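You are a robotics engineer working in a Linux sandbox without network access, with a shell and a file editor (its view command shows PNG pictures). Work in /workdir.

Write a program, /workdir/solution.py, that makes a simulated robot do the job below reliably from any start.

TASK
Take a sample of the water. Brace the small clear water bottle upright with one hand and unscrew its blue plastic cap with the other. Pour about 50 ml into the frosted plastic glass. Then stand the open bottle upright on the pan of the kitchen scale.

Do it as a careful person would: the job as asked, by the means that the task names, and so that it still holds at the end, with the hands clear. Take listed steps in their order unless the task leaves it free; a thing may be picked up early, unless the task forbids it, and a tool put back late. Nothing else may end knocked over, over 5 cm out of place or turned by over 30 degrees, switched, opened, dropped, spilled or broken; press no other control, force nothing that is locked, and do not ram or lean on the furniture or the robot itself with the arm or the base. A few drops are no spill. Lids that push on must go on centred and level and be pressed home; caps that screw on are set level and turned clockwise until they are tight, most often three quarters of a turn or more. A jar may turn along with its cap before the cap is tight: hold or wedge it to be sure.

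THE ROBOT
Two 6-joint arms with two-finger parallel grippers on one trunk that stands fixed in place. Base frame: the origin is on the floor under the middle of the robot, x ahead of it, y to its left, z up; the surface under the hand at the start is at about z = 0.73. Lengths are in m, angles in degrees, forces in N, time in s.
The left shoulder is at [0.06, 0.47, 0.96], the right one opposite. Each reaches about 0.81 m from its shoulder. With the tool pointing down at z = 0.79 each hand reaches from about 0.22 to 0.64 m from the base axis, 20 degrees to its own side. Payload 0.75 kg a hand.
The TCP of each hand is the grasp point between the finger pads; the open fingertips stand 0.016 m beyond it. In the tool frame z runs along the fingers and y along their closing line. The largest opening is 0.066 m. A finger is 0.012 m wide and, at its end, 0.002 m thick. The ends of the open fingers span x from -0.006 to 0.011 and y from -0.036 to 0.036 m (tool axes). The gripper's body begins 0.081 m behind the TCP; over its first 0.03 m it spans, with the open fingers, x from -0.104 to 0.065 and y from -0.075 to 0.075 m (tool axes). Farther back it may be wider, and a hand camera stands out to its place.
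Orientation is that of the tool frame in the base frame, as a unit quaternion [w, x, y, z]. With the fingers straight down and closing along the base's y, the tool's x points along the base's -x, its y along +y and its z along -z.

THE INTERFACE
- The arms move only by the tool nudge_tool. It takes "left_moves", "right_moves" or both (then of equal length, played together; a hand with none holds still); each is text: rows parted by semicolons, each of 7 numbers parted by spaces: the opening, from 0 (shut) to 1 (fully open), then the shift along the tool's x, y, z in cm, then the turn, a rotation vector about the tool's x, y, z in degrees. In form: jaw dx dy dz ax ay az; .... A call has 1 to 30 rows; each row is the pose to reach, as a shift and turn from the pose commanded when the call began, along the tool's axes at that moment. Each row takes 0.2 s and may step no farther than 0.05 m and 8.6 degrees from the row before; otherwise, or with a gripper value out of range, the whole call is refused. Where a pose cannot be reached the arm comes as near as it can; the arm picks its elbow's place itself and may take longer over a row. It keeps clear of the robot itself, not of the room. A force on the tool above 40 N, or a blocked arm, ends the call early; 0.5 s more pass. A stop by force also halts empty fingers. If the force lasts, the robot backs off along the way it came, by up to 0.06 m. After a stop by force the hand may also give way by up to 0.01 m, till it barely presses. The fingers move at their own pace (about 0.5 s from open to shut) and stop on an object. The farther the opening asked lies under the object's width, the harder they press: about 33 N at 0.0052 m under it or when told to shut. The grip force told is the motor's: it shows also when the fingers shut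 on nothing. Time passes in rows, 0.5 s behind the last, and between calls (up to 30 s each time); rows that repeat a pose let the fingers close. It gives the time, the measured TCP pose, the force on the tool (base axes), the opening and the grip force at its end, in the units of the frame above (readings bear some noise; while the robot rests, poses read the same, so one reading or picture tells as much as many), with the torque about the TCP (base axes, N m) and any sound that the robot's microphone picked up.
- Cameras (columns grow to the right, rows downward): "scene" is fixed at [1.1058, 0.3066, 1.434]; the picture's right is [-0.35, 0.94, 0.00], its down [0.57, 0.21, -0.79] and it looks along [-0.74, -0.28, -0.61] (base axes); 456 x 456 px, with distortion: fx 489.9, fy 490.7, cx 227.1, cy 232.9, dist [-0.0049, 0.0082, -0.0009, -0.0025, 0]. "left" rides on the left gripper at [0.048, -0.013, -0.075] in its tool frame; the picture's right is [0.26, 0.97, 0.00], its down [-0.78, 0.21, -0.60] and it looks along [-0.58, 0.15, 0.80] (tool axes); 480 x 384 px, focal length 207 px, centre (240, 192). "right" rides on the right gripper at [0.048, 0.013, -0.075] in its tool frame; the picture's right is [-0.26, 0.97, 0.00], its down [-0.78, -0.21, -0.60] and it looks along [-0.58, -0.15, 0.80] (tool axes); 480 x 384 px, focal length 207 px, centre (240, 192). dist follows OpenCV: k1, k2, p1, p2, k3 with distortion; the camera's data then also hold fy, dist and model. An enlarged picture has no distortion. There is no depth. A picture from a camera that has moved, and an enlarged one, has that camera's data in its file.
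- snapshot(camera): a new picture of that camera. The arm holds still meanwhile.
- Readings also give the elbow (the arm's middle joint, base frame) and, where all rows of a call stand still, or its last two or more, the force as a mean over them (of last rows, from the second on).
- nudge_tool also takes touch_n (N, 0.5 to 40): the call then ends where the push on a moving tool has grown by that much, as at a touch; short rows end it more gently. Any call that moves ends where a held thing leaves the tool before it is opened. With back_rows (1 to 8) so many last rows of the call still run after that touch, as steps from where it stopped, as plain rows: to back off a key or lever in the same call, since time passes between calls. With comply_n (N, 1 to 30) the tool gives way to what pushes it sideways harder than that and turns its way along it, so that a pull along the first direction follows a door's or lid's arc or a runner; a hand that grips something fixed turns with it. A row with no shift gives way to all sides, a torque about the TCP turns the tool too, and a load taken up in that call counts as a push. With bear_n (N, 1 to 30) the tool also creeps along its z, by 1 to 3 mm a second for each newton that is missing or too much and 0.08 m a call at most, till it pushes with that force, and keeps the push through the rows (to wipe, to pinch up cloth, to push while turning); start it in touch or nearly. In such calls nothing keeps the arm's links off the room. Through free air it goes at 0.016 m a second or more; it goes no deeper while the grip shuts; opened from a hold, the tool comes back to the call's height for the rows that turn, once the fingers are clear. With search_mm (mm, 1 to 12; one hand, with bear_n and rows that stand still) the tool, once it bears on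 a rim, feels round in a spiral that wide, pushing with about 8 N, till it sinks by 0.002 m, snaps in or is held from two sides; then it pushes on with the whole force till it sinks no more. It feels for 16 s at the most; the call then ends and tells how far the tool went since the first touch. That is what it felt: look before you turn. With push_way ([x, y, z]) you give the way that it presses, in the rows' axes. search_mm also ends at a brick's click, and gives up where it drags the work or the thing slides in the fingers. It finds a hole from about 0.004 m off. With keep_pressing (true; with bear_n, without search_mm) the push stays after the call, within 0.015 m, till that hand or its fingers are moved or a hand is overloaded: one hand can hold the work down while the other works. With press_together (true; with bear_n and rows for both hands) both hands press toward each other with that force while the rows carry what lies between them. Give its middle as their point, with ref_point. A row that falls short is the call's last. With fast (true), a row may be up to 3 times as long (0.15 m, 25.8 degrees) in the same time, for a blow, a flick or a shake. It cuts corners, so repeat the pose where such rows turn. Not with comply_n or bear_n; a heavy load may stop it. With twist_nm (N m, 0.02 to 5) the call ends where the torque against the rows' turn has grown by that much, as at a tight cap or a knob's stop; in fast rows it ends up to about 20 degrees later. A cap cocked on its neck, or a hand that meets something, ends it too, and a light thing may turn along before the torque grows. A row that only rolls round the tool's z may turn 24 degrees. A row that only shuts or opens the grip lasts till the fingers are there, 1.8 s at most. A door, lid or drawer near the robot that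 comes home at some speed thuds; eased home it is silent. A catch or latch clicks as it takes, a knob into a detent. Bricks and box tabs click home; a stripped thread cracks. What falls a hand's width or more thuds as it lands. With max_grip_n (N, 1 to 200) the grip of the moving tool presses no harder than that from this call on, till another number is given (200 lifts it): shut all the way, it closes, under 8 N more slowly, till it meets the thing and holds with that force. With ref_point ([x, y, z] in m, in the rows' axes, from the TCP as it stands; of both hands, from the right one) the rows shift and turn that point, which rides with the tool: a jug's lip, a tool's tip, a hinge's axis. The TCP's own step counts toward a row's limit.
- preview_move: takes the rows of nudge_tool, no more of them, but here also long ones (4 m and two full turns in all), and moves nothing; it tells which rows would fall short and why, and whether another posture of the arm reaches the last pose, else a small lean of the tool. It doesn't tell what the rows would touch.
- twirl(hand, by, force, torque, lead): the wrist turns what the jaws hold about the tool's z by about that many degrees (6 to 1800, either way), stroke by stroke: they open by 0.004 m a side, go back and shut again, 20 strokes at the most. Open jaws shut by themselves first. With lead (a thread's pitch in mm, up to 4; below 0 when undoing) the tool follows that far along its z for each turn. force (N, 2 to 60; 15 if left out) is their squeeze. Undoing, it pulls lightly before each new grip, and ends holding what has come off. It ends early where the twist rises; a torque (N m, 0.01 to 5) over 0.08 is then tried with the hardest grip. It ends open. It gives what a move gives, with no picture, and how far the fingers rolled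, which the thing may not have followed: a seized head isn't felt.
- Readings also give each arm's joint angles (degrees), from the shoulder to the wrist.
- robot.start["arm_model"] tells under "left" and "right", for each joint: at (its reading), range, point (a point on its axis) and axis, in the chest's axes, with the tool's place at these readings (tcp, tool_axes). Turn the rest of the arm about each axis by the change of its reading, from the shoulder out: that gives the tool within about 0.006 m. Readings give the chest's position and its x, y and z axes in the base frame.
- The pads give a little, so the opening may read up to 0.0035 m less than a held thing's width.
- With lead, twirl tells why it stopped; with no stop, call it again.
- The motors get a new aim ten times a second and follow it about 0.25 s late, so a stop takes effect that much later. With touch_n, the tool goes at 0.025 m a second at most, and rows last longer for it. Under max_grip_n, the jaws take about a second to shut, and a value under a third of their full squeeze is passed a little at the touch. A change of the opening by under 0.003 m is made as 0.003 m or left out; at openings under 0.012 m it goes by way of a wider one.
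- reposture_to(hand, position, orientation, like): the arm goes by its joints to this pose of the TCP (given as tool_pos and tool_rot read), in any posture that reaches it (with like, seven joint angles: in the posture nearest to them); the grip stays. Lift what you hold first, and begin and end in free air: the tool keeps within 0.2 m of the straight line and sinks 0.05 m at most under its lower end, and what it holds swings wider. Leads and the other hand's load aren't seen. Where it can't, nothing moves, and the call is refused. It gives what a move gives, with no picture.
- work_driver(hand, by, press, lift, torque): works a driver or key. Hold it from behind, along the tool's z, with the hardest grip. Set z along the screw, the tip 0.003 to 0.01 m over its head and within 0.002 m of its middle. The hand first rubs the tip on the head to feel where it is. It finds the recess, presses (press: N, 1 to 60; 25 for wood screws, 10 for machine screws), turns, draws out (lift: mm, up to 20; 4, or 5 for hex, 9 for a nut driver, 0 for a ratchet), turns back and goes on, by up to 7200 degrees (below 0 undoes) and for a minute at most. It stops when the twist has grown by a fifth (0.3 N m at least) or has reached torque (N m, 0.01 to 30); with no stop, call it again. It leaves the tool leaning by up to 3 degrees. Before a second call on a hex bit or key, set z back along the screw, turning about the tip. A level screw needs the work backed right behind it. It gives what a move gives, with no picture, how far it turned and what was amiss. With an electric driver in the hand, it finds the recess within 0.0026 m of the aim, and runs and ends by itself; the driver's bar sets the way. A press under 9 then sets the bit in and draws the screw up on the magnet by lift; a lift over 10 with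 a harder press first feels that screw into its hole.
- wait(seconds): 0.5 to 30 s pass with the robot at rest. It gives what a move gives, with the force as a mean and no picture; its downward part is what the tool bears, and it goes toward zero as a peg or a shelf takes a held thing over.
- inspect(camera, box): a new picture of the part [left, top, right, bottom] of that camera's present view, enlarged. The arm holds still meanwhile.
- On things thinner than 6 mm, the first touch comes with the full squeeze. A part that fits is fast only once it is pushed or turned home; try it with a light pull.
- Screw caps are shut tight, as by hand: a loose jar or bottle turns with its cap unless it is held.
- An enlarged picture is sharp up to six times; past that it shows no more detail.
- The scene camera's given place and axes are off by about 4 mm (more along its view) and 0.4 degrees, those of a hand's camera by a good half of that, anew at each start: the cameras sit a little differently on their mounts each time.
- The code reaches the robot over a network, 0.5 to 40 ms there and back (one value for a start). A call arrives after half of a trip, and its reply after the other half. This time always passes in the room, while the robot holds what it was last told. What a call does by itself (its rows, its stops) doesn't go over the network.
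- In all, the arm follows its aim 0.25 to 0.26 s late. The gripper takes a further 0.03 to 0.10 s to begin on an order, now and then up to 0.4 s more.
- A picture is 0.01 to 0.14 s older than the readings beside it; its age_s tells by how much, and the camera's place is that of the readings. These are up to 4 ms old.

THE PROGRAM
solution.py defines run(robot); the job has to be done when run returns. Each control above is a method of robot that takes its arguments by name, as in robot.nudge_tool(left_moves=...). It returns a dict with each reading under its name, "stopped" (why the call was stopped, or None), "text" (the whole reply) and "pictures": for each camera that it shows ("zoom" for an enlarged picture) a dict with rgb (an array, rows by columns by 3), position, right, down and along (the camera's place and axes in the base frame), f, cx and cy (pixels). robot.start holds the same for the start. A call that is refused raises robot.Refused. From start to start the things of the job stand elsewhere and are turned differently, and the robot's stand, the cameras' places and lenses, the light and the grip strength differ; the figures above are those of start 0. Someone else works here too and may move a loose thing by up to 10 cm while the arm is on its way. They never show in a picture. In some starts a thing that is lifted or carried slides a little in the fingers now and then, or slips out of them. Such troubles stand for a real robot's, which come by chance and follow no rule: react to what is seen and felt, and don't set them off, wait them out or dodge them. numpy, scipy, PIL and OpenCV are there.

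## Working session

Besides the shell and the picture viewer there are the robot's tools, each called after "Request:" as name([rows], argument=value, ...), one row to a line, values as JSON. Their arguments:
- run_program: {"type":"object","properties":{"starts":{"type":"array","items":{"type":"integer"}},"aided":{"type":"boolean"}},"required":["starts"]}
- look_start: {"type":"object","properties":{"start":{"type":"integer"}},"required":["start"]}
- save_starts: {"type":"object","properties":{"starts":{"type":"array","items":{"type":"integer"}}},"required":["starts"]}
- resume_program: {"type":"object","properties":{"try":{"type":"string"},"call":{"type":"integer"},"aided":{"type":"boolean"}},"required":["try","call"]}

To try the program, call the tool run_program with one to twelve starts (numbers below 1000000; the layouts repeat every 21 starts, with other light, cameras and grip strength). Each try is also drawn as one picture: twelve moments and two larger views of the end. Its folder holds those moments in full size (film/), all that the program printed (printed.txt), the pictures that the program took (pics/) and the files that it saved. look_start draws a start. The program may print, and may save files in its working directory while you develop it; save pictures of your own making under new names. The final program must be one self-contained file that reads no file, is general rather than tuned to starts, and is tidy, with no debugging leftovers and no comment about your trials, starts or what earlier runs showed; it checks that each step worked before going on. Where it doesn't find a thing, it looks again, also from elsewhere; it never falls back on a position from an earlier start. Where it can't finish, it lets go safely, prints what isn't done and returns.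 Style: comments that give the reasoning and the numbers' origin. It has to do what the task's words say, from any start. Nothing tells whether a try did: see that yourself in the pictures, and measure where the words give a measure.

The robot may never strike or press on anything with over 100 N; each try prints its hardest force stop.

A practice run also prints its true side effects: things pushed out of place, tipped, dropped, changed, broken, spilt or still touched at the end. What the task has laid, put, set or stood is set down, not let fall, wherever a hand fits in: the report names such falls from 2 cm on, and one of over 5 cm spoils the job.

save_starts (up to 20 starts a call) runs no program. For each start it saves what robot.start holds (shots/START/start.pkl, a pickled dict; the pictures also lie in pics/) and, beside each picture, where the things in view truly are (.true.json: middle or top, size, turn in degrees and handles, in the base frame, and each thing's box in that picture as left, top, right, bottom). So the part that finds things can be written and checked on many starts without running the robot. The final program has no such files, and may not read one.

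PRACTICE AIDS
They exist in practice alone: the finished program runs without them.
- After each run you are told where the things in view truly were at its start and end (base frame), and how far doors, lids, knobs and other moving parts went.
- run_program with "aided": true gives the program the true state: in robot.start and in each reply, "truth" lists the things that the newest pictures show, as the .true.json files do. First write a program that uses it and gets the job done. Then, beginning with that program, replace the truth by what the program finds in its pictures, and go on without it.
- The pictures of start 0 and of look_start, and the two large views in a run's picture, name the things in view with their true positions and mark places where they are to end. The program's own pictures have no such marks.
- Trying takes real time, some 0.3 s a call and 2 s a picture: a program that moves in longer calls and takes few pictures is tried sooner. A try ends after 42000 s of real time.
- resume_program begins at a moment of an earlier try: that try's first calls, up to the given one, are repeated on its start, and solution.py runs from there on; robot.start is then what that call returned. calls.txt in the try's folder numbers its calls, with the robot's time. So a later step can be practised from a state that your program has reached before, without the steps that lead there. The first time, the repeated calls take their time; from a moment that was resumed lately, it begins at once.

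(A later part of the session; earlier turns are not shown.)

View /tmp/m1.png

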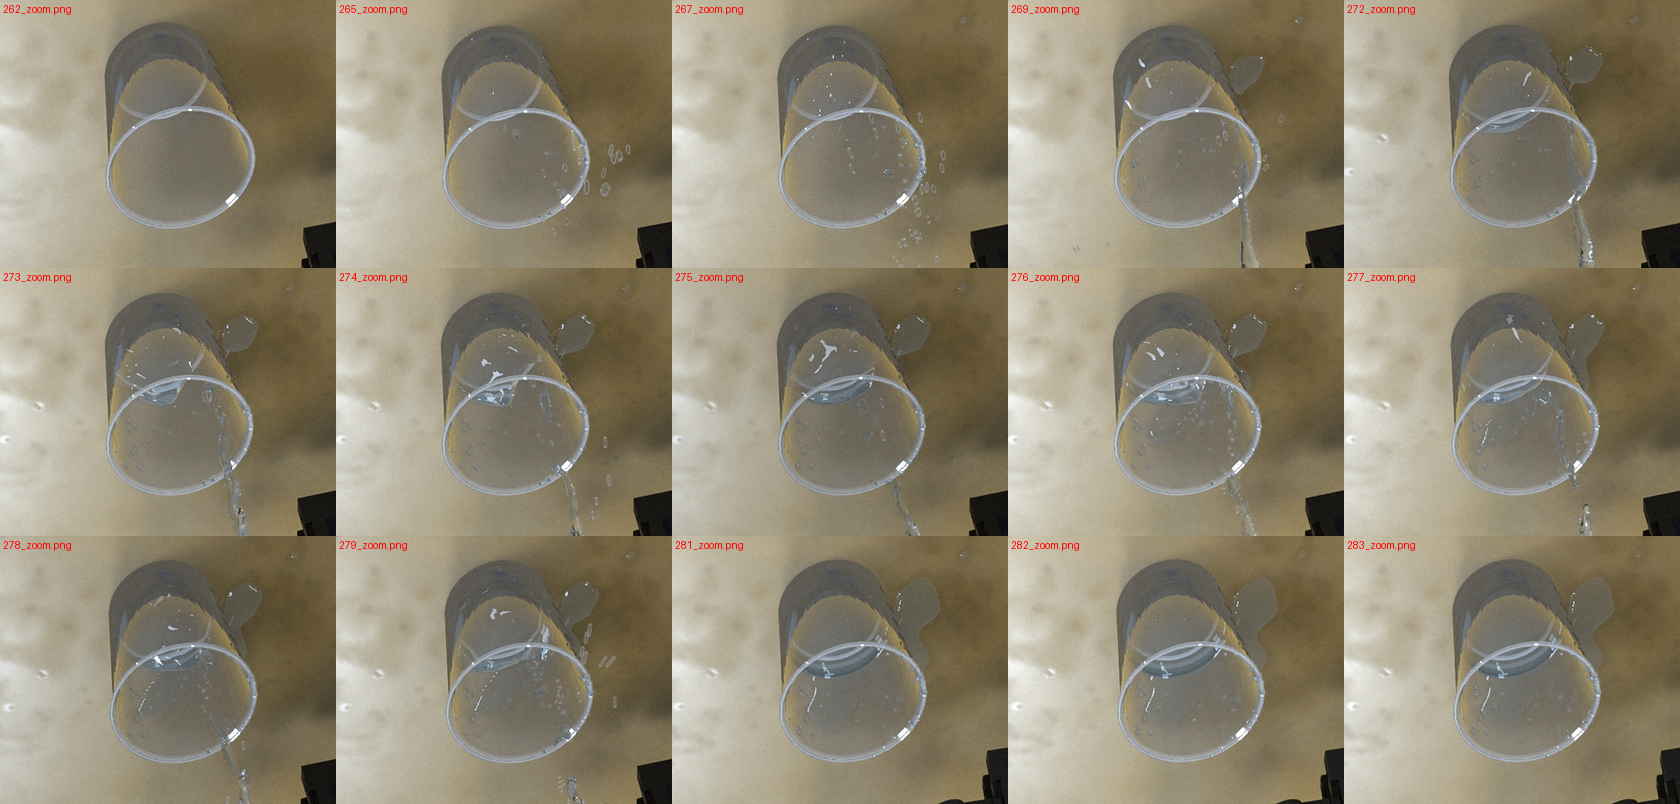

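```bash
cd /workdir; wc -l src/*; cat src/a_head.py; cat src/f_water.py
```

```text
   87 src/a_head.py
  253 src/b_see.py
  242 src/c_arm.py
  144 src/d_cal.py
  226 src/e_bench.py
  165 src/f_water.py
  550 src/g_job.py
 1667 total
"""Take a water sample: open the bottle, pour 50 ml into the glass, stand the bottle on the scale.

The left hand braces, pours and sets down, because only it reaches both the glass and the scale.
The right hand unscrews the cap and then lends its camera to watch the water rise. Lengths are in
m, volumes in ml, and angles in degrees except for joint angles and rotation vectors (radians).
"""
import collections
import contextlib
import copy
import itertools
import time

import cv2
import numpy as np
from scipy.optimize import least_squares
from scipy.spatial import cKDTree
from scipy.spatial.transform import Rotation

SAMPLE_ML = 50.0
TABLE = 0.73
UP = np.array([0.0, 0.0, 1.0])

# Sizes of the things, measured on the things themselves; heights count from each one's foot.
BOTTLE_RADIUS, BOTTLE_HEIGHT, MOUTH_RADIUS = 0.031, 0.192, 0.012
CAP_RADIUS, CAP_HEIGHT, CAP_MIDDLE = 0.015, 0.0155, 0.188
LABEL_RADIUS, LABEL_HEIGHT, LABEL_MIDDLE = 0.0306, 0.054, 0.101
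GLASS_RIM_RADIUS, GLASS_FOOT_RADIUS, GLASS_HEIGHT = 0.0283, 0.0235, 0.0655
SCALE_WIDTH, SCALE_LENGTH, SCALE_HEIGHT = 0.17, 0.22, 0.018
PAN_SHIFT = 0.018  # the pan's middle lies this far from the scale's, away from the display

# The level at which each thing is sighted: the cap's middle, the glass's rim, the scale's top.
LEVEL = {"cap": TABLE + CAP_MIDDLE, "glass": TABLE + GLASS_HEIGHT, "scale": TABLE + SCALE_HEIGHT}

# Middle and half size of the stretch of table that the hands can reach.
REACH_MIDDLE, REACH_HALF = np.array([0.5, 0.0]), np.array([0.33, 0.55])


class Unfinished(Exception):
    """A step failed for good."""


# ---------------------------------------------------------------------------------- geometry

def unit(vector):
    return vector / np.linalg.norm(vector, axis=-1, keepdims=True)


def rotation(vector):
    return cv2.Rodrigues(np.asarray(vector, float))[0]


def rotation_vector(matrix):
    return Rotation.from_matrix(matrix).as_rotvec()


def heading(azimuth):
    """The level unit vector that points this many degrees left of straight ahead."""
    return np.array([np.cos(np.radians(azimuth)), np.sin(np.radians(azimuth)), 0.0])


def azimuth_of(vector):
    return np.degrees(np.arctan2(vector[1], vector[0]))


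def tool_axes(azimuth, pitch):
    """A tool that points along a heading, pitched down, with its closing line level."""
    y = heading(azimuth + 90)
    z = heading(azimuth) * np.cos(np.radians(pitch)) - UP * np.sin(np.radians(pitch))
    return np.column_stack([np.cross(y, z), y, z])


def ring(radius, height=0.0, count=48):
    angles = np.linspace(0, 2 * np.pi, count, endpoint=False)
    return np.column_stack([radius * np.cos(angles), radius * np.sin(angles), np.full(count, height)])


def level_grid(middle, half, height, cell):
    """Points on a level plane, indexed [along x, along y]."""
    half = np.broadcast_to(half, 2)
    x, y = (np.arange(middle[i] - half[i], middle[i] + half[i], cell) for i in (0, 1))
    return np.stack(np.broadcast_arrays(x[:, None], y[None, :], height), axis=-1)


def gap_on_table(a, b):
    return np.linalg.norm((a - b)[..., :2], axis=-1)


# ---------------------------------------------------------------------------------- the held bottle

class Hold:
    """Where the bottle sits in the left hand, in the tool's axes, followed by the print on its label.

    Between the pads it can only slide along x and z, tip about y, and spin.
    """

    HEIGHTS = np.arange(-0.05, 0.04, 0.0002)  # from the label's middle, as far as the camera shows

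    def __init__(self, bench, foot):
        self.bench, self.gap, self.firm = bench, bench.left.gap, True
        place, axes = bench.left.pose()
        self.foot, self.axis = (foot - place) @ axes, UP @ axes
        self.first_axis, self.middle = self.axis, self.foot + LABEL_MIDDLE * self.axis
        # The wall that faces the camera, unrolled, so that letters keep their shape as they slide.
        side = unit(np.cross(self.axis, bench.left.eye - self.middle))
        angles = np.radians(np.arange(-62, 62, 0.4))[:, None]
        self.wall = self.HEIGHTS[:, None, None] * self.axis + LABEL_RADIUS * (
            np.cos(angles) * np.cross(side, self.axis) + np.sin(angles) * side)
        view = self.look()
        marks, traits = self.marks_in(view)
        printed = np.abs(marks @ self.axis) < LABEL_HEIGHT / 2 - 0.002
        self.marks, self.traits, self.band = marks[printed], traits[printed], self.band_in(view)

    def look(self):
        """A picture of the left camera, placed in the tool's axes."""
        view = self.bench.snapshot("left")
        place, axes = self.bench.left.pose(view.joints)
        view.position, view.axes = (view.position - place) @ axes, axes.T @ view.axes
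        return view

    def marks_in(self, view):
        """Small marks on the unrolled wall and their looks. The blue print shows best in red."""
        red = sample(view.logs()[..., 0], view.project(self.middle + self.wall))
        ink = np.uint8(np.clip(128 + 250 * (red - cv2.GaussianBlur(red, (0, 0), 14)), 0, 255))
        keys, traits = cv2.SIFT_create(contrastThreshold=0.01).detectAndCompute(ink, None)
        return sample(self.wall, np.array([[key.pt for key in keys]]) + 0.5)[0], traits

    def band_in(self, view):
        """The height of the middle of the label's teal band, which shows on its plain side too."""
        logs = sample(view.logs(), view.project(self.middle + self.wall[:, 80:-80]))  # the middle 60 degrees
        teal = np.percentile(logs[..., 1] - logs[..., 0], 75, axis=1)  # between the glints
        teal = np.minimum(teal, np.percentile(teal, 72))  # the letters are bluer still
        run = np.cumsum(teal - (teal.max() + np.median(teal[-25:])) / 2)  # against the clear shoulder above it
        top = np.argmax(run - np.minimum.accumulate(run))
        return (self.HEIGHTS[top] + self.HEIGHTS[np.argmin(run[:top + 1])]) / 2

    def measure(self, view):
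        """Slide along x and z, tip and spin since the grip; None if too few marks are found again."""
        marks, traits = self.marks_in(view)
        pairs = [(best.queryIdx, best.trainIdx) for best, second in cv2.BFMatcher().knnMatch(self.traits, traits, 2)
                 if best.distance < 0.8 * second.distance]
        if len(pairs) < 8:
            return None
        before, now = self.marks[np.array(pairs)[:, 0]], marks[np.array(pairs)[:, 1]]
        shifts = now - before
        agree = max(np.linalg.norm(shifts[:, None] - shifts, axis=-1) < 0.004, key=np.sum)
        if agree.sum() < 8:
            return None

        def misses(change):
            turned = before[agree] @ (rotation([0, change[2], 0]) @ rotation(change[3] * self.first_axis)).T
            pixels = view.project(self.middle + [change[0], 0, change[1]] + turned)
            # What the marks leave open is drawn toward no change: a pixel counts as 3 mm or 3 degrees.
            return np.append(pixels - view.project(self.middle + now[agree]), change[1:] / [0.003, 0.05, 0.2])

        return least_squares(misses, [np.median(shifts[agree, 0]), 0, 0, 0], x_scale=[1e-3, 1e-3, 0.03, 0.03],
                             loss="cauchy").x

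    def update(self):
        """Look at the seat. Small slides leave it firm; from 15 mm on the pads come near the shoulder."""
        gap, view = self.bench.left.gap, self.look()
        sunk, change = self.band - self.band_in(view), self.measure(view)
        if gap < self.gap - 0.004:
            # The pads have come onto the shoulder, which begins 30 mm above them, or onto the neck.
            change, self.firm = [np.interp(gap, (2 * MOUTH_RADIUS, self.gap), (0.06, 0.025)), 0.0, 0.0], False
        elif change is not None and abs(change[0] - 0.023 * change[2] - sunk) < 0.007:
            # The band bears the marks out; being on the near wall, it also sinks by 23 mm a radian of tip.
            self.firm = np.hypot(*change[:2]) < 0.015 and abs(change[2]) < np.radians(10)
        else:
            change, self.firm = [sunk, 0.0, 0.0], abs(sunk) < 0.006  # it might be a tip, which the band cannot tell
        self.axis = rotation([0, change[2], 0]) @ self.first_axis
        self.foot = self.middle + [change[0], 0, change[1]] - LABEL_MIDDLE * self.axis


# ---------------------------------------------------------------------------------- the water

# The glass's floor and its printed marks: ml, and height above its foot.
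MARK_ML, MARK_HEIGHT = (0, 20, 40, 60, 80, 100), (0.002, 0.0148, 0.0266, 0.0377, 0.0481, 0.0579)
THIN_STREAM = 7.0  # ml a second in a stream that just shows


class Gauge:
    """Reads the water on the glass's far wall, which the right camera sees through the opening.

    Water turns whatever is behind it bluer, by 0.2 to 0.3 in log colour, while shade and exposure
    leave the ratio of blue to red alone. So each picture is compared with one of the dry glass.
    """

    HEIGHTS = np.arange(0.002, 0.054, 0.0005)

    def __init__(self, bench):
        self.bench, self.volume = bench, 0.0
        # The dry pictures are renewed as the bottle comes near; the oldest is from before any drop.
        self.dry, self.readings = collections.deque(maxlen=4), []
        self.rim = self.wall = self.open = None

    def aim(self):
        """Take up the glass from where the right camera is now."""
        self.rim = self.bench.where("glass")
        eye = self.bench.outlook("right").position - self.rim
        heights, angles = self.HEIGHTS[:, None], np.radians(azimuth_of(-eye) + np.arange(-56, 57, 2))
        radius = np.interp(heights, (0, GLASS_HEIGHT), (GLASS_FOOT_RADIUS, GLASS_RIM_RADIUS)) - 0.0007
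        self.wall = np.stack(np.broadcast_arrays(
            radius * np.cos(angles), radius * np.sin(angles), heights - GLASS_HEIGHT), axis=-1)
        at_rim = self.wall + (eye - self.wall) * self.wall[..., 2:] / (self.wall[..., 2:] - eye[2])
        self.open = np.linalg.norm(at_rim, axis=-1) < GLASS_RIM_RADIUS - 0.002
        if self.volume < 5:
            self.dry.clear()
            self.dry.append(self.look()[0])

    def look(self):
        """How blue the far wall is, and the time of that picture."""
        for _ in range(2):
            view = self.bench.close_up("right", self.rim - UP * 0.02, 0.055)
            taken = self.bench.now - view.age
            rim, share = fit_glass(view, self.rim)
            if share > 0.45 and gap_on_table(rim, self.bench.where("glass")) < 0.012:
                self.rim, logs = rim, sample(view.logs(1.0), view.project(rim + self.wall))
                return logs[..., 2] - logs[..., 0], taken
        raise Interrupted("the glass has moved or is hidden")

    def measure(self):
        """Note the ml in the glass; tells whether a stream runs into it."""
        blueness, taken = self.look()
        rows = self.open.sum(axis=1) >= 12
        wet = ((np.abs(blueness - self.dry[0]) > 0.07) & self.open)[rows].sum(axis=1)
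        # The stream wets up to a third of a row; the waves' middle is where 60% of it are wet.
        top = np.argmax(np.cumsum(np.append(0, wet / self.open[rows].sum(axis=1) - 0.6)))
        self.volume = np.interp(self.HEIGHTS[rows][top - 1], MARK_HEIGHT, MARK_ML) if top else 0.0
        running = top + 10 >= len(wet) or np.percentile(wet[top + 8:], 30) >= 3
        self.readings.append((taken, self.volume))
        if self.volume < 3 and not running:
            self.dry.append(blueness)
        return running

    def read(self):
        """The ml in the glass and the ml a second that come; medians over 1.6 s pass over waves and glints."""
        running, now = self.measure(), self.bench.now
        recent = [reading for reading in self.readings if reading[0] > now - 1.6]
        flow = np.median([(late[1] - early[1]) / (late[0] - early[0]) for early, late in
                          itertools.combinations(recent, 2) if late[0] > early[0] + 0.4] or [0.0])
        volume = np.median([volume + flow * (now - taken) for taken, volume in recent[-3:]])
        return volume, max(flow, running * (THIN_STREAM if len(recent) < 4 else 1.0))

    def at_rest(self):
        """The ml in the glass once the waves have died down."""
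        self.readings.clear()
        for seconds in (0.8, 0.2, 0.2):
            self.bench.pause(seconds)
            self.measure()
        return np.median(np.array(self.readings)[:, 1])
```

```bash
cd /workdir; cat src/g_job.py
```

```text
# ---------------------------------------------------------------------------------- the job

BODY_FORCE, CAP_FORCE = 20, 25  # N: enough for a hand-tight cap; the thin bottle gets no more
GRIP_HEIGHT = 0.105  # on the label, as near the water's middle as the camera below the hand allows
GRIP_PITCH = 10  # takes the wrist 2 cm over the glass, should that stand behind the hand
CAP_REACH = 0.011  # the cap's middle beyond the TCP, so that the fingertips miss the neck's ring
LOW_CARRY = 0.013  # of the shut bottle's foot: just clear, since it hangs by its cap alone
HIGH_CARRY = 0.1  # of the open bottle's foot: 3 cm over the glass
START_TILT, LAST_TILT = 40, 100  # a nearly full bottle begins to pour at 50, an empty one ends at 100
FINE_TILT = 76  # from here on the water's surface is over 70 cm2, so that small steps are needed
ENOUGH_ML = SAMPLE_ML - 4  # the least that can be added is about 8 ml
SINK = 0.006  # a thing is set down this far past where it should bear; the soft arm then presses with a few N
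STOP_LAG = 0.5  # s that water still comes: the arm's delay of 0.25, tipping back, and the fall

# A pour: the azimuth that the bottle tips toward, the tool's before it tips, and the least height of both.
Plan = collections.namedtuple("Plan", "toward azimuth floor")


def on_table(point, height=0.0):
    return np.append(point[:2], TABLE + height)


class Job:
    def __init__(self, robot):
        self.bench = Bench(robot)
        self.left, self.right, self.where = self.bench.left, self.bench.right, self.bench.where
        self.left_is_level = False
        self.hold = None  # while the left hand has the bottle
        self.spot = self.azimuth = None  # where the left hand took it, and from which way
        self.gauge = Gauge(self.bench)

    # ------------------------------------------------------------------ getting ready

    def look_round(self):
        bench = self.bench
        missing = [thing for thing in LEVEL if not bench.search("scene", thing, bench.first["scene"])]
        for arm in (self.left, self.right):
            bench.park(arm)
            bench.overviews.append(bench.snapshot(arm.side))
        bench.overviews.append(bench.snapshot("scene"))
        for thing in missing:
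            bench.locate(thing, (self.left, self.right), bench.overviews[-1])
        bench.survey(self.left, 4)
        bench.survey(self.right, 3)

    def grip_pose(self, foot, azimuth, back=0.0, rise=0.0):
        """The left hand nearly level at the bottle on this foot, its pads 5 mm past the widest line."""
        return foot + UP * (GRIP_HEIGHT + rise) + heading(azimuth) * (0.005 - back), tool_axes(azimuth, GRIP_PITCH)

    def way_in(self, table, foot, spare):
        """The best azimuth for the left hand to come to a bottle on this foot or leave it, and its worth.

        The worth is the hand's clearance up to 28 mm, less a little for a turned wrist.
        """
        best = (None, 0.0)
        for swivel in (0, 10, -10, 20, -20, 30, -30):
            azimuth = self.left.bearing(foot) + swivel
            low = [self.grip_pose(foot, azimuth, back) for back in (0.0, 0.045, 0.09)]
            high = [self.grip_pose(foot, azimuth, rise=HIGH_CARRY), self.grip_pose(foot, azimuth, 0.14, 0.2)]
            worth = min(0.028, *(table.clearance(place + HAND @ axes.T) for place, axes in low)) - 0.0002 * abs(swivel)
            if worth > best[1] and self.left.solve(low + high, self.left.posture(foot, -50), spare):
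                best = (azimuth, worth)
        return best

    def approach(self, table, cap, wanted):
        """The way in to the bottle under this cap, if it is worth enough and the cap can be turned there."""
        if self.right.from_above(cap + UP * 0.09, spare=6) is not None:
            azimuth, worth = self.way_in(table, on_table(cap), spare=8)
            if worth > wanted:
                return azimuth, worth
        return None, -np.inf

    def work_spot(self, table):
        """The nearest bare spot, with a clear way to it, where both hands can work on the bottle."""
        cap, best = self.where("cap"), (None, -np.inf)
        spots = level_grid(REACH_MIDDLE, REACH_HALF, LEVEL["cap"], 0.025).reshape(-1, 3)
        spots = spots[(table.room(spots) > BOTTLE_RADIUS + 0.035) & (gap_on_table(spots, self.right.shoulder) < 0.52)
                      & (gap_on_table(spots, self.left.shoulder) < 0.74)]
        for spot in spots[np.argsort(gap_on_table(spots, cap))]:
            # 1 cm of clearance is worth a way of 25 cm, or 10 cm of the stretch that makes lifting hard.
            toll = 0.04 * gap_on_table(spot, cap) + 0.1 * max(0.0, gap_on_table(spot, self.left.shoulder) - 0.66)
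            way = table.room(np.linspace(cap, spot, 30))
            if 0.028 - toll > best[1] and way.min() > min(BOTTLE_RADIUS + 0.02, way[0] - 0.003):
                worth = self.approach(table, spot, 0.008)[1] - toll
                if worth > best[1]:
                    best = (spot, worth)
        if best[0] is None:
            raise Unfinished("there is no free spot where both hands reach the bottle")
        return best[0]

    def take_cap(self, pitch, roll, force):
        """Shut the right hand on the cap, correcting by its camera on the way down.

        Returns False, with the hand above the bottle, if the cap is not where it was expected.
        """
        arm, bench, planned = self.right, self.bench, self.where("cap")
        above = arm.from_above(planned + UP * 0.1, pitch, roll)
        if above is None:
            return False
        arm.glide(above)
        axes = arm.pose(above)[1]
        for rise in (0.1, 0.04, 0.0):
            arm.move(self.where("cap") - axes[:, 2] * CAP_REACH + UP * rise * 0.9, axes, step=0.012)
            arm.settle(0.001 + 0.04 * rise)
            if not bench.sight("right", "cap", half=0.04) or gap_on_table(self.where("cap"), planned) > 0.025:
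                arm.move(*arm.pose(above))
                return False
        arm.move(self.where("cap") - axes[:, 2] * CAP_REACH, axes)
        arm.settle()
        arm.grip(force)
        if not self.holds_cap():
            arm.release()
            arm.move(*arm.pose(above))
            return False
        return True

    def holds_cap(self):
        return abs(self.right.gap - 2 * CAP_RADIUS) < 0.006

    def move_bottle(self, spot):
        """Carry the shut bottle by its cap, just clear of the table."""
        arm, cap = self.right, self.where("cap")
        # A leaning hand reaches farther; it leans enough to keep the elbow well bent, if it can.
        pitch = next((pitch for spare, flattest in ((35, 55), (10, 40)) for pitch in range(90, flattest - 1, -5)
                      if all(arm.from_above(end + UP * 0.1, pitch, spare=spare) is not None for end in (cap, spot))),
                     None)
        if pitch is None:
            raise Unfinished("the bottle is out of the right hand's reach")
        if not self.take_cap(pitch, 0, CAP_FORCE):
            return
        axes = tool_axes(arm.bearing(spot), pitch)
        place = spot - axes[:, 2] * CAP_REACH
        try:
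            arm.shift(UP * LOW_CARRY, step=0.005)
            arm.settle(0.003)
            arm.move(place + UP * LOW_CARRY, axes, step=0.012)
            arm.settle(0.003)
            arm.move(place - UP * SINK, step=0.004, free=False)
            arm.sink()
        finally:
            arm.release()
            place, axes = arm.pose()
            self.bench.calibration.new_spot("cap", place + axes[:, 2] * CAP_REACH)
            arm.shift(UP * 0.06, step=0.015)
        self.bench.sight("right", "cap")

    # ------------------------------------------------------------------ bracing and opening

    def level_left_hand(self, azimuth):
        """Turn the left hand from pointing down to level, high above the table."""
        arm, place = self.left, on_table(self.left.shoulder + 0.46 * heading(azimuth / 2), SAFE_HEIGHT - TABLE + 0.03)
        arm.swing(arm.solve([(place, tool_axes(azimuth / 2, GRIP_PITCH))], arm.posture(place, -50))[0])
        self.left_is_level = True

    def sight_label(self, foot):
        """The foot of the upright bottle whose label the left camera shows near this foot; or None."""
        view = self.bench.snapshot("left")
        for aside in (0.0, 0.015, -0.015):
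            label, share = fit_label(view, foot + UP * LABEL_MIDDLE + aside * self.left.pose()[1][:, 1])
            if share > 0.55 and gap_on_table(label, foot) < 0.03 and abs(label[2] - LABEL_MIDDLE - foot[2]) < 0.009:
                return np.append(label[:2], foot[2])
        return None

    def close_on_bottle(self, foot, azimuth):
        """Come up to the bottle, steering by its label, and shut the left hand. False if it is not there."""
        arm = self.left
        for back in (0.09, 0.06):
            arm.move(*self.grip_pose(foot, azimuth, back), step=0.02)
            arm.settle(0.002)
            foot = self.sight_label(foot)
            if foot is None:
                return False
        arm.move(*self.grip_pose(foot, azimuth, 0.055))
        arm.settle(0.0008)
        arm.move(*self.grip_pose(foot, azimuth), step=0.006)
        arm.grip(BODY_FORCE)
        # The thin wall gives by about 1 cm under the pads.
        if not 0.042 < arm.gap < 2 * BOTTLE_RADIUS + 0.002:
            arm.release()
            arm.move(*self.grip_pose(foot, azimuth, 0.09), step=0.008)
            return False
        self.hold, self.spot, self.azimuth = Hold(self.bench, foot), foot, azimuth
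        return True

    def grip_bottle(self, azimuth):
        """Bring the left hand down behind the bottle and take it, unless something has moved meanwhile."""
        arm, bench = self.left, self.bench
        foot, glass = on_table(self.where("cap")), self.where("glass")
        if not self.left_is_level:
            self.level_left_hand(azimuth)
        waiting = arm.solve([self.grip_pose(foot, azimuth, 0.14, 0.2)], arm.posture(foot, -50))[0]
        arm.glide(waiting)
        try:
            arm.move(*self.grip_pose(foot, azimuth, 0.14, 0.12), step=0.02)  # the camera level with the cap
            bench.sight("scene", "glass", half=0.11)
            if (bench.sight("left", "cap") and gap_on_table(self.where("cap"), foot) < 0.02
                    and gap_on_table(self.where("glass"), glass) < 0.015):
                self.close_on_bottle(on_table(self.where("cap")), azimuth)
        finally:
            if self.hold is None:
                arm.release()
                arm.move(*arm.pose(waiting))

    def brace(self):
        """End with the left hand holding the bottle on the table, where the right can reach its cap."""
        wanted = 0.016
        for attempt in range(6):
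            if attempt:
                self.bench.locate("cap", (self.right,))
                self.bench.locate("glass", (self.right,))
            table = FreeTable(self.bench)
            azimuth = self.approach(table, self.where("cap"), wanted)[0]
            if azimuth is None:
                if self.left_is_level:
                    self.level_left_hand(0.0)
                try:
                    self.move_bottle(self.work_spot(table))
                finally:
                    self.bench.park(self.right)
                wanted = 0.005  # there is no better spot than this one
            else:
                self.grip_bottle(azimuth)
                if self.hold:
                    return
        raise Unfinished("the left hand gets no hold of the bottle")

    def unscrew(self):
        """Turn the cap left by nearly the wrist's whole range, till a light pull lifts it off."""
        arm, loose = self.right, False
        self.bench.calibration.new_spot("cap", self.spot)  # the grip may have shifted it a little
        for force in (CAP_FORCE, CAP_FORCE, 33, 33, 33):  # 33 N is all that the fingers have
            if not self.take_cap(90, -160, force):
                if loose:
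                    print("the cap has slipped out of the right hand")
                    return
                continue
            place, axes = arm.pose(arm.aim)
            try:
                # The thread lifts the cap by about 2.5 mm in a turn.
                arm.follow([(place + UP * 0.0025 * angle / 360, rotation(UP * np.radians(angle)) @ axes)
                            for angle in np.linspace(0, 320, 44)[1:]], free=False)
                before, held = arm.pose()[0], self.left.pose()[0]
                arm.shift(UP * 0.014, step=0.003, free=False)
                if self.holds_cap() and (arm.pose()[0] - before - (self.left.pose()[0] - held))[2] > 0.007:
                    loose = True
                    arm.shift(UP * 0.05, step=0.012)
                    if self.holds_cap():
                        return
                else:
                    arm.move(before, step=0.004, free=False)
            except Interrupted as trouble:
                print("gripping the cap anew:", trouble)
            arm.release()
            arm.move(place + UP * 0.09)
        raise Unfinished("the cap does not come off")

    def lay_cap_down(self):
        """Set the cap on bare table, far enough off for the hand's camera mount to miss the bottle."""
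        arm, table, bottle = self.right, FreeTable(self.bench), self.spot
        if not self.holds_cap():
            return self.bench.park(arm)
        spots = level_grid(REACH_MIDDLE, REACH_HALF, TABLE + CAP_HEIGHT / 2 + CAP_REACH, 0.02).reshape(-1, 3)
        reach = gap_on_table(spots, arm.shoulder)
        spots = spots[(reach > 0.3) & (reach < 0.5) & (spots[:, 0] > 0.31) & (gap_on_table(spots, bottle) > 0.2)
                      & (spots[:, 1] < bottle[1])]
        spot = spots[np.argmax(np.minimum(table.room(spots), 0.13) - 0.1 * gap_on_table(spots, bottle))]
        if table.room(spot) < 0.05:
            raise Unfinished("there is no room for the cap")
        arm.glide(arm.from_above(on_table(spot, BOTTLE_HEIGHT + 0.07)))
        arm.move(spot + UP * 0.02)
        arm.settle(0.003)
        arm.move(spot - UP * 0.002, step=0.005, free=False)
        arm.sink()
        arm.release()
        self.bench.park(arm)

    # ------------------------------------------------------------------ the open bottle

    def standing(self, foot, azimuth, plumb=1.0):
        """The left tool's pose for the bottle's foot at a place, with this share of its lean taken out."""
        axes = tool_axes(azimuth, GRIP_PITCH)
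        axes = rotation(plumb * Rotation.align_vectors([UP], [axes @ self.hold.axis])[0].as_rotvec()) @ axes
        return foot - axes @ self.hold.foot, axes

    def held_foot(self):
        place, axes = self.left.pose()
        return place + axes @ self.hold.foot

    def carry(self, foot, azimuth, step=0.016, free=True):
        """Move the open bottle, as plumb as the wrist can make it. At 8 cm a second the water stays calm."""
        for plumb in (1.0, 0.7, 0.4):
            with contextlib.suppress(Unreachable):
                return self.left.move(*self.standing(foot, azimuth, plumb), step=step, turn=4, free=free)
        self.left.move(*self.standing(foot, azimuth, 0.0), step=step, turn=4, free=free)

    def check_hold(self):
        self.hold.update()
        if not self.hold.firm:
            raise Interrupted("the bottle has slipped")

    def lift(self):
        """Raise the open bottle, looking at its seat on the way, and take it anew if it has slipped."""
        for _ in range(6):
            if self.hold is None and not self.close_on_bottle(self.spot, self.azimuth):
                raise Unfinished("the bottle does not stand where it left the hand")
            try:
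                self.check_hold()
                for height in (0.03, HIGH_CARRY):
                    foot = self.held_foot()
                    if foot[2] < TABLE + height - 0.01:
                        self.carry(on_table(foot, height), azimuth_of(self.left.pose()[1][:, 2]))
                        self.left.settle(0.004)
                        self.check_hold()
                return
            except Interrupted as trouble:
                print("taking the bottle anew:", trouble)
                self.put_back()
        raise Unfinished("the bottle cannot be lifted in a firm hold")

    def set_down(self, foot, azimuth):
        """Lower the bottle till its foot bears, and let go."""
        arm, height = self.left, self.held_foot()[2] - foot[2]
        if height > 0.03:
            self.carry(foot + UP * 0.025, azimuth)
            arm.settle(0.002)
        self.carry(foot - UP * SINK, azimuth, step=0.004, free=False)
        arm.sink()
        self.let_go_of_bottle()

    def let_go_of_bottle(self):
        """Open the left hand and draw it straight back, as the fingers clear the wall by only 2 mm."""
        self.left.release()
        self.hold = None
        self.left.shift(-0.09 * heading(azimuth_of(self.left.pose(self.left.aim)[1][:, 2])) + UP * 0.005, step=0.008)

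    def put_back(self):
        """Stand the bottle where it was taken from, if the left hand still has it."""
        self.hold.update()
        if self.left.gap < MOUTH_RADIUS:
            return self.let_go_of_bottle()
        foot = self.held_foot()
        if gap_on_table(foot, self.spot) > 0.03:
            for place in (foot, self.spot):
                self.carry(on_table(place, HIGH_CARRY), self.azimuth)
        self.set_down(self.spot, self.azimuth)

    def withdraw(self):
        """Take the empty left hand up and back, clear of everything."""
        place, axes = self.left.pose(self.left.aim)
        self.left.move(on_table(place - 0.04 * axes[:, 2], SAFE_HEIGHT - TABLE))

    # ------------------------------------------------------------------ pouring

    def load(self):
        """Points of the left hand and round the held bottle's foot, in the tool's axes."""
        return np.vstack([HAND, self.hold.foot + ring(BOTTLE_RADIUS, count=16) @ self.standing(UP, 0.0)[1]])

    def pouring(self, plan, tilt):
        """The left tool's pose for the bottle tilted by so much with its lip over the glass."""
        way = heading(plan.toward)
        turn = rotation(np.cross(UP, way) * np.radians(tilt))
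        axes = turn @ self.standing(UP, plan.azimuth)[1]
        lip = axes @ (self.hold.foot + BOTTLE_HEIGHT * self.hold.axis) + turn @ way * MOUTH_RADIUS
        # The lip keeps 26 mm above the rim, or as much more as keeps hand and foot above the plan's
        # floor. It stops short of the middle by what the stream arcs forward, at 0.09 m/s.
        fall = max(0.026, plan.floor + lip[2] - (self.load() @ axes[2]).min() - GLASS_HEIGHT)
        return on_table(self.where("glass"), GLASS_HEIGHT + fall) - way * 0.09 * np.sqrt(2 * fall / 9.81) - lip, axes

    def beside_glass(self, plan):
        """The foot's place and the tool's azimuth from which the bottle is tipped."""
        return on_table(self.where("glass"), HIGH_CARRY) - 0.075 * heading(plan.toward), plan.azimuth

    def plan_pour(self):
        """A way to pour that clears everything with the lip low, and the right arm's joints to watch it.

        The bottle tips to the hand's right, by a roll of the wrist, and lies on the lower finger.
        Tipping it forward as well raises the gripper's rail, but only the pads' friction holds it that
        way, and from about 30 degrees on it would swivel between them.
        """
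        table, glass, load, choices = FreeTable(self.bench), self.where("glass"), self.load(), []
        for swivel, forward, floor in itertools.product(range(-36, 61, 12), (0, 12), (0.033, 0.048, 0.065)):
            azimuth = self.left.bearing(glass) + swivel
            plan = Plan(azimuth - 90 + forward, azimuth, floor)
            poses = [self.pouring(plan, tilt) for tilt in (START_TILT, 55, 70, 85, LAST_TILT)]
            room = min(table.clearance(place + load @ axes.T) for place, axes in poses)
            if room > 0.012:
                toll = 0.3 * poses[3][0][2] + 0.00005 * abs(swivel) + 0.0002 * forward
                choices.append((min(room, 0.015) - toll, plan, [self.standing(*self.beside_glass(plan))] + poses))
        for _, plan, poses in sorted(choices, key=lambda choice: -choice[0]):
            if self.left.solve(poses, self.left.posture(glass, -50), spare=8):
                lookout = self.lookout(plan)
                if lookout is not None:
                    return plan, lookout
        raise Unfinished("the hands cannot pour and watch where the glass stands")

    def lookout(self, plan):
        """Joints that give the right camera a clear view of the glass past the left hand; or None.

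        From 53 degrees above, the opening shows the far wall right down to the floor. For a far
        glass the hand has to point forward, and then rolls to turn its camera down.
        """
        arm, choices = self.right, []
        middle = on_table(self.where("glass"), 0.03)
        poses = [self.standing(*self.beside_glass(plan))] + [self.pouring(plan, tilt) for tilt in (START_TILT, 60, 80, 90)]
        left = cKDTree(np.vstack([place + HAND @ axes.T for place, axes in poses]))
        for swivel, pitch, roll in itertools.product(range(-20, 61, 10), range(90, 10, -10), (0, -90, 90, -160, 160)):
            sight = tool_axes(arm.bearing(middle) + swivel, 53)[:, 2]
            eye = middle - 0.36 * sight
            axes = tool_axes(arm.bearing(eye), pitch) @ rotation(UP * np.radians(roll))
            place = eye - axes @ arm.eye
            view = np.linalg.norm(np.cross(left.data - middle, sight), axis=1).min()
            if view > 0.025 and sight @ axes @ arm.eye_axes[:, 2] > np.cos(np.radians(33)):
                apart = left.query(place + HAND @ axes.T)[0].min()
                toll = 0.0001 * abs(swivel) + 0.00002 * (90 - pitch + abs(roll))
                choices += [(min(view, 0.045) + min(apart, 0.06) - toll, place, axes, roll)] * int(apart > 0.035)
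        for spare, (_, place, axes, roll) in itertools.product((30, 4), sorted(choices, key=lambda choice: -choice[0])):
            path = arm.solve([(place, axes)], arm.posture(place, 60, roll), spare)
            if path and self.bench.in_sight(arm, path[0], "glass"):
                return path[0]
        return None

    def pour(self):
        """Bring the bottle and the right camera to the glass, fill that, and right the bottle again."""
        bench = self.bench
        if self.gauge.volume > ENOUGH_ML:
            return
        self.lift()
        bench.search("scene", "glass")
        glass, (plan, lookout) = self.where("glass"), self.plan_pour()
        self.carry(*self.beside_glass(plan))
        try:
            self.right.glide(lookout)
            self.right.settle(0.004)
            if not bench.search("right", "glass"):
                bench.locate("glass", (self.right,))
                raise Interrupted("the glass was not under the bottle")
            if gap_on_table(self.where("glass"), glass) > 0.015:
                raise Interrupted("the glass has moved")
            self.check_hold()
            try:
                self.left.move(*self.pouring(plan, START_TILT), step=0.012, turn=5)
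                self.left.settle(0.003)
                self.gauge.aim()
                print(f"poured {self.fill(plan):.0f} ml")
            finally:
                self.tip_back(plan, START_TILT)
                self.carry(*self.beside_glass(plan))
        finally:
            bench.park(self.right)

    def tip_back(self, plan, tilt):
        """Come back to this tilt by 7 degrees a row, with the lip kept over the glass for the last drops."""
        now = np.degrees(np.arccos(min(1.0, (self.left.pose(self.left.aim)[1] @ self.hold.axis)[2])))
        if now > tilt + 1:
            tilts = np.linspace(now, tilt, int(np.ceil((now - tilt) / 7.5)) + 1)[1:]
            self.left.follow([self.pouring(plan, each) for each in tilts], hold=0)

    def fill(self, plan):
        """Tip step by step till the water runs, and tip back just before it reaches the mark.

        Past the first drops each degree lets up to 15 ml more out, and 4 degrees give 10 ml a second.
        """
        tilt, stepped = START_TILT, self.bench.now
        while tilt < LAST_TILT:
            volume, flow = self.gauge.read()
            missing = SAMPLE_ML - volume
            if missing < 2 + flow * STOP_LAG:  # running water reads about 2 ml low
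                tilt = max(tilt - 14, START_TILT - 10)
                self.tip_back(plan, tilt)
                volume = self.gauge.at_rest()
                if volume > ENOUGH_ML:
                    return volume
            elif flow < 1 or (missing > 4 * flow and self.bench.now > stepped + 1):
                if flow < 1 and tilt % 4 == 0:
                    self.check_hold()
                tilt += 2 if missing > 25 and tilt < FINE_TILT else 1
                self.left.follow([self.pouring(plan, tilt)], hold=0)
                stepped = self.bench.now
            else:
                self.bench.pause(0.1)
        raise Unfinished(f"the bottle gave only {self.gauge.volume:.0f} ml")

    # ------------------------------------------------------------------ finishing

    def stand_on_scale(self):
        bench = self.bench
        self.lift()
        try:
            bench.locate("scale", (self.right,))
        except Lost:
            print("the left arm hides the scale; going by where it was last seen")
        pan = self.where("scale")
        azimuth = self.way_in(FreeTable(bench), pan, spare=4)[0]
        if azimuth is None:
            raise Unfinished("the left hand has no way to the scale")
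        self.carry(on_table(pan, HIGH_CARRY), azimuth)
        self.check_hold()
        bench.sight("scene", "scale", half=0.11)
        if gap_on_table(self.where("scale"), pan) > 0.015:
            raise Interrupted("the scale has moved")
        self.spot, self.azimuth = self.where("scale"), azimuth
        self.set_down(self.spot, azimuth)
        self.left.move(*self.grip_pose(self.spot, azimuth, 0.09))
        foot = self.sight_label(self.spot)
        self.withdraw()
        if foot is None:
            raise Unfinished("the bottle is not seen upright on the pan")

    def give_up(self):
        """Set down whatever is held and take the hands away, as far as that can be done."""
        def clear_right_hand():
            if self.hold and self.holds_cap():
                self.lay_cap_down()
            self.right.release()
            self.bench.park(self.right)

        def clear_left_hand():
            if self.hold:
                self.put_back()
            self.withdraw()

        for step in (clear_right_hand, clear_left_hand):
            try:
                persist(step)
            except Unfinished as trouble:
                print("a hand could not be cleared:", trouble)


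def persist(step, tries=5):
    """Do a step, and begin it again whenever it is interrupted."""
    for _ in range(tries - 1):
        try:
            return step()
        except Interrupted as trouble:
            print("trying again:", trouble)
    return step()


def run(robot):
    job = Job(robot)
    steps = {"finding the things": job.look_round, "bracing the bottle": job.brace,
             "unscrewing the cap": job.unscrew, "laying the cap down": job.lay_cap_down,
             "pouring the sample": job.pour, "standing the bottle on the scale": job.stand_on_scale}
    for done, step in enumerate(steps.values()):
        try:
            persist(step)
        except Exception as trouble:  # whatever went wrong, the bottle must not stay in the air
            print(f"giving up: {trouble}. Not done: {', '.join(list(steps)[done:])}")
            return job.give_up()
    print("done")
```

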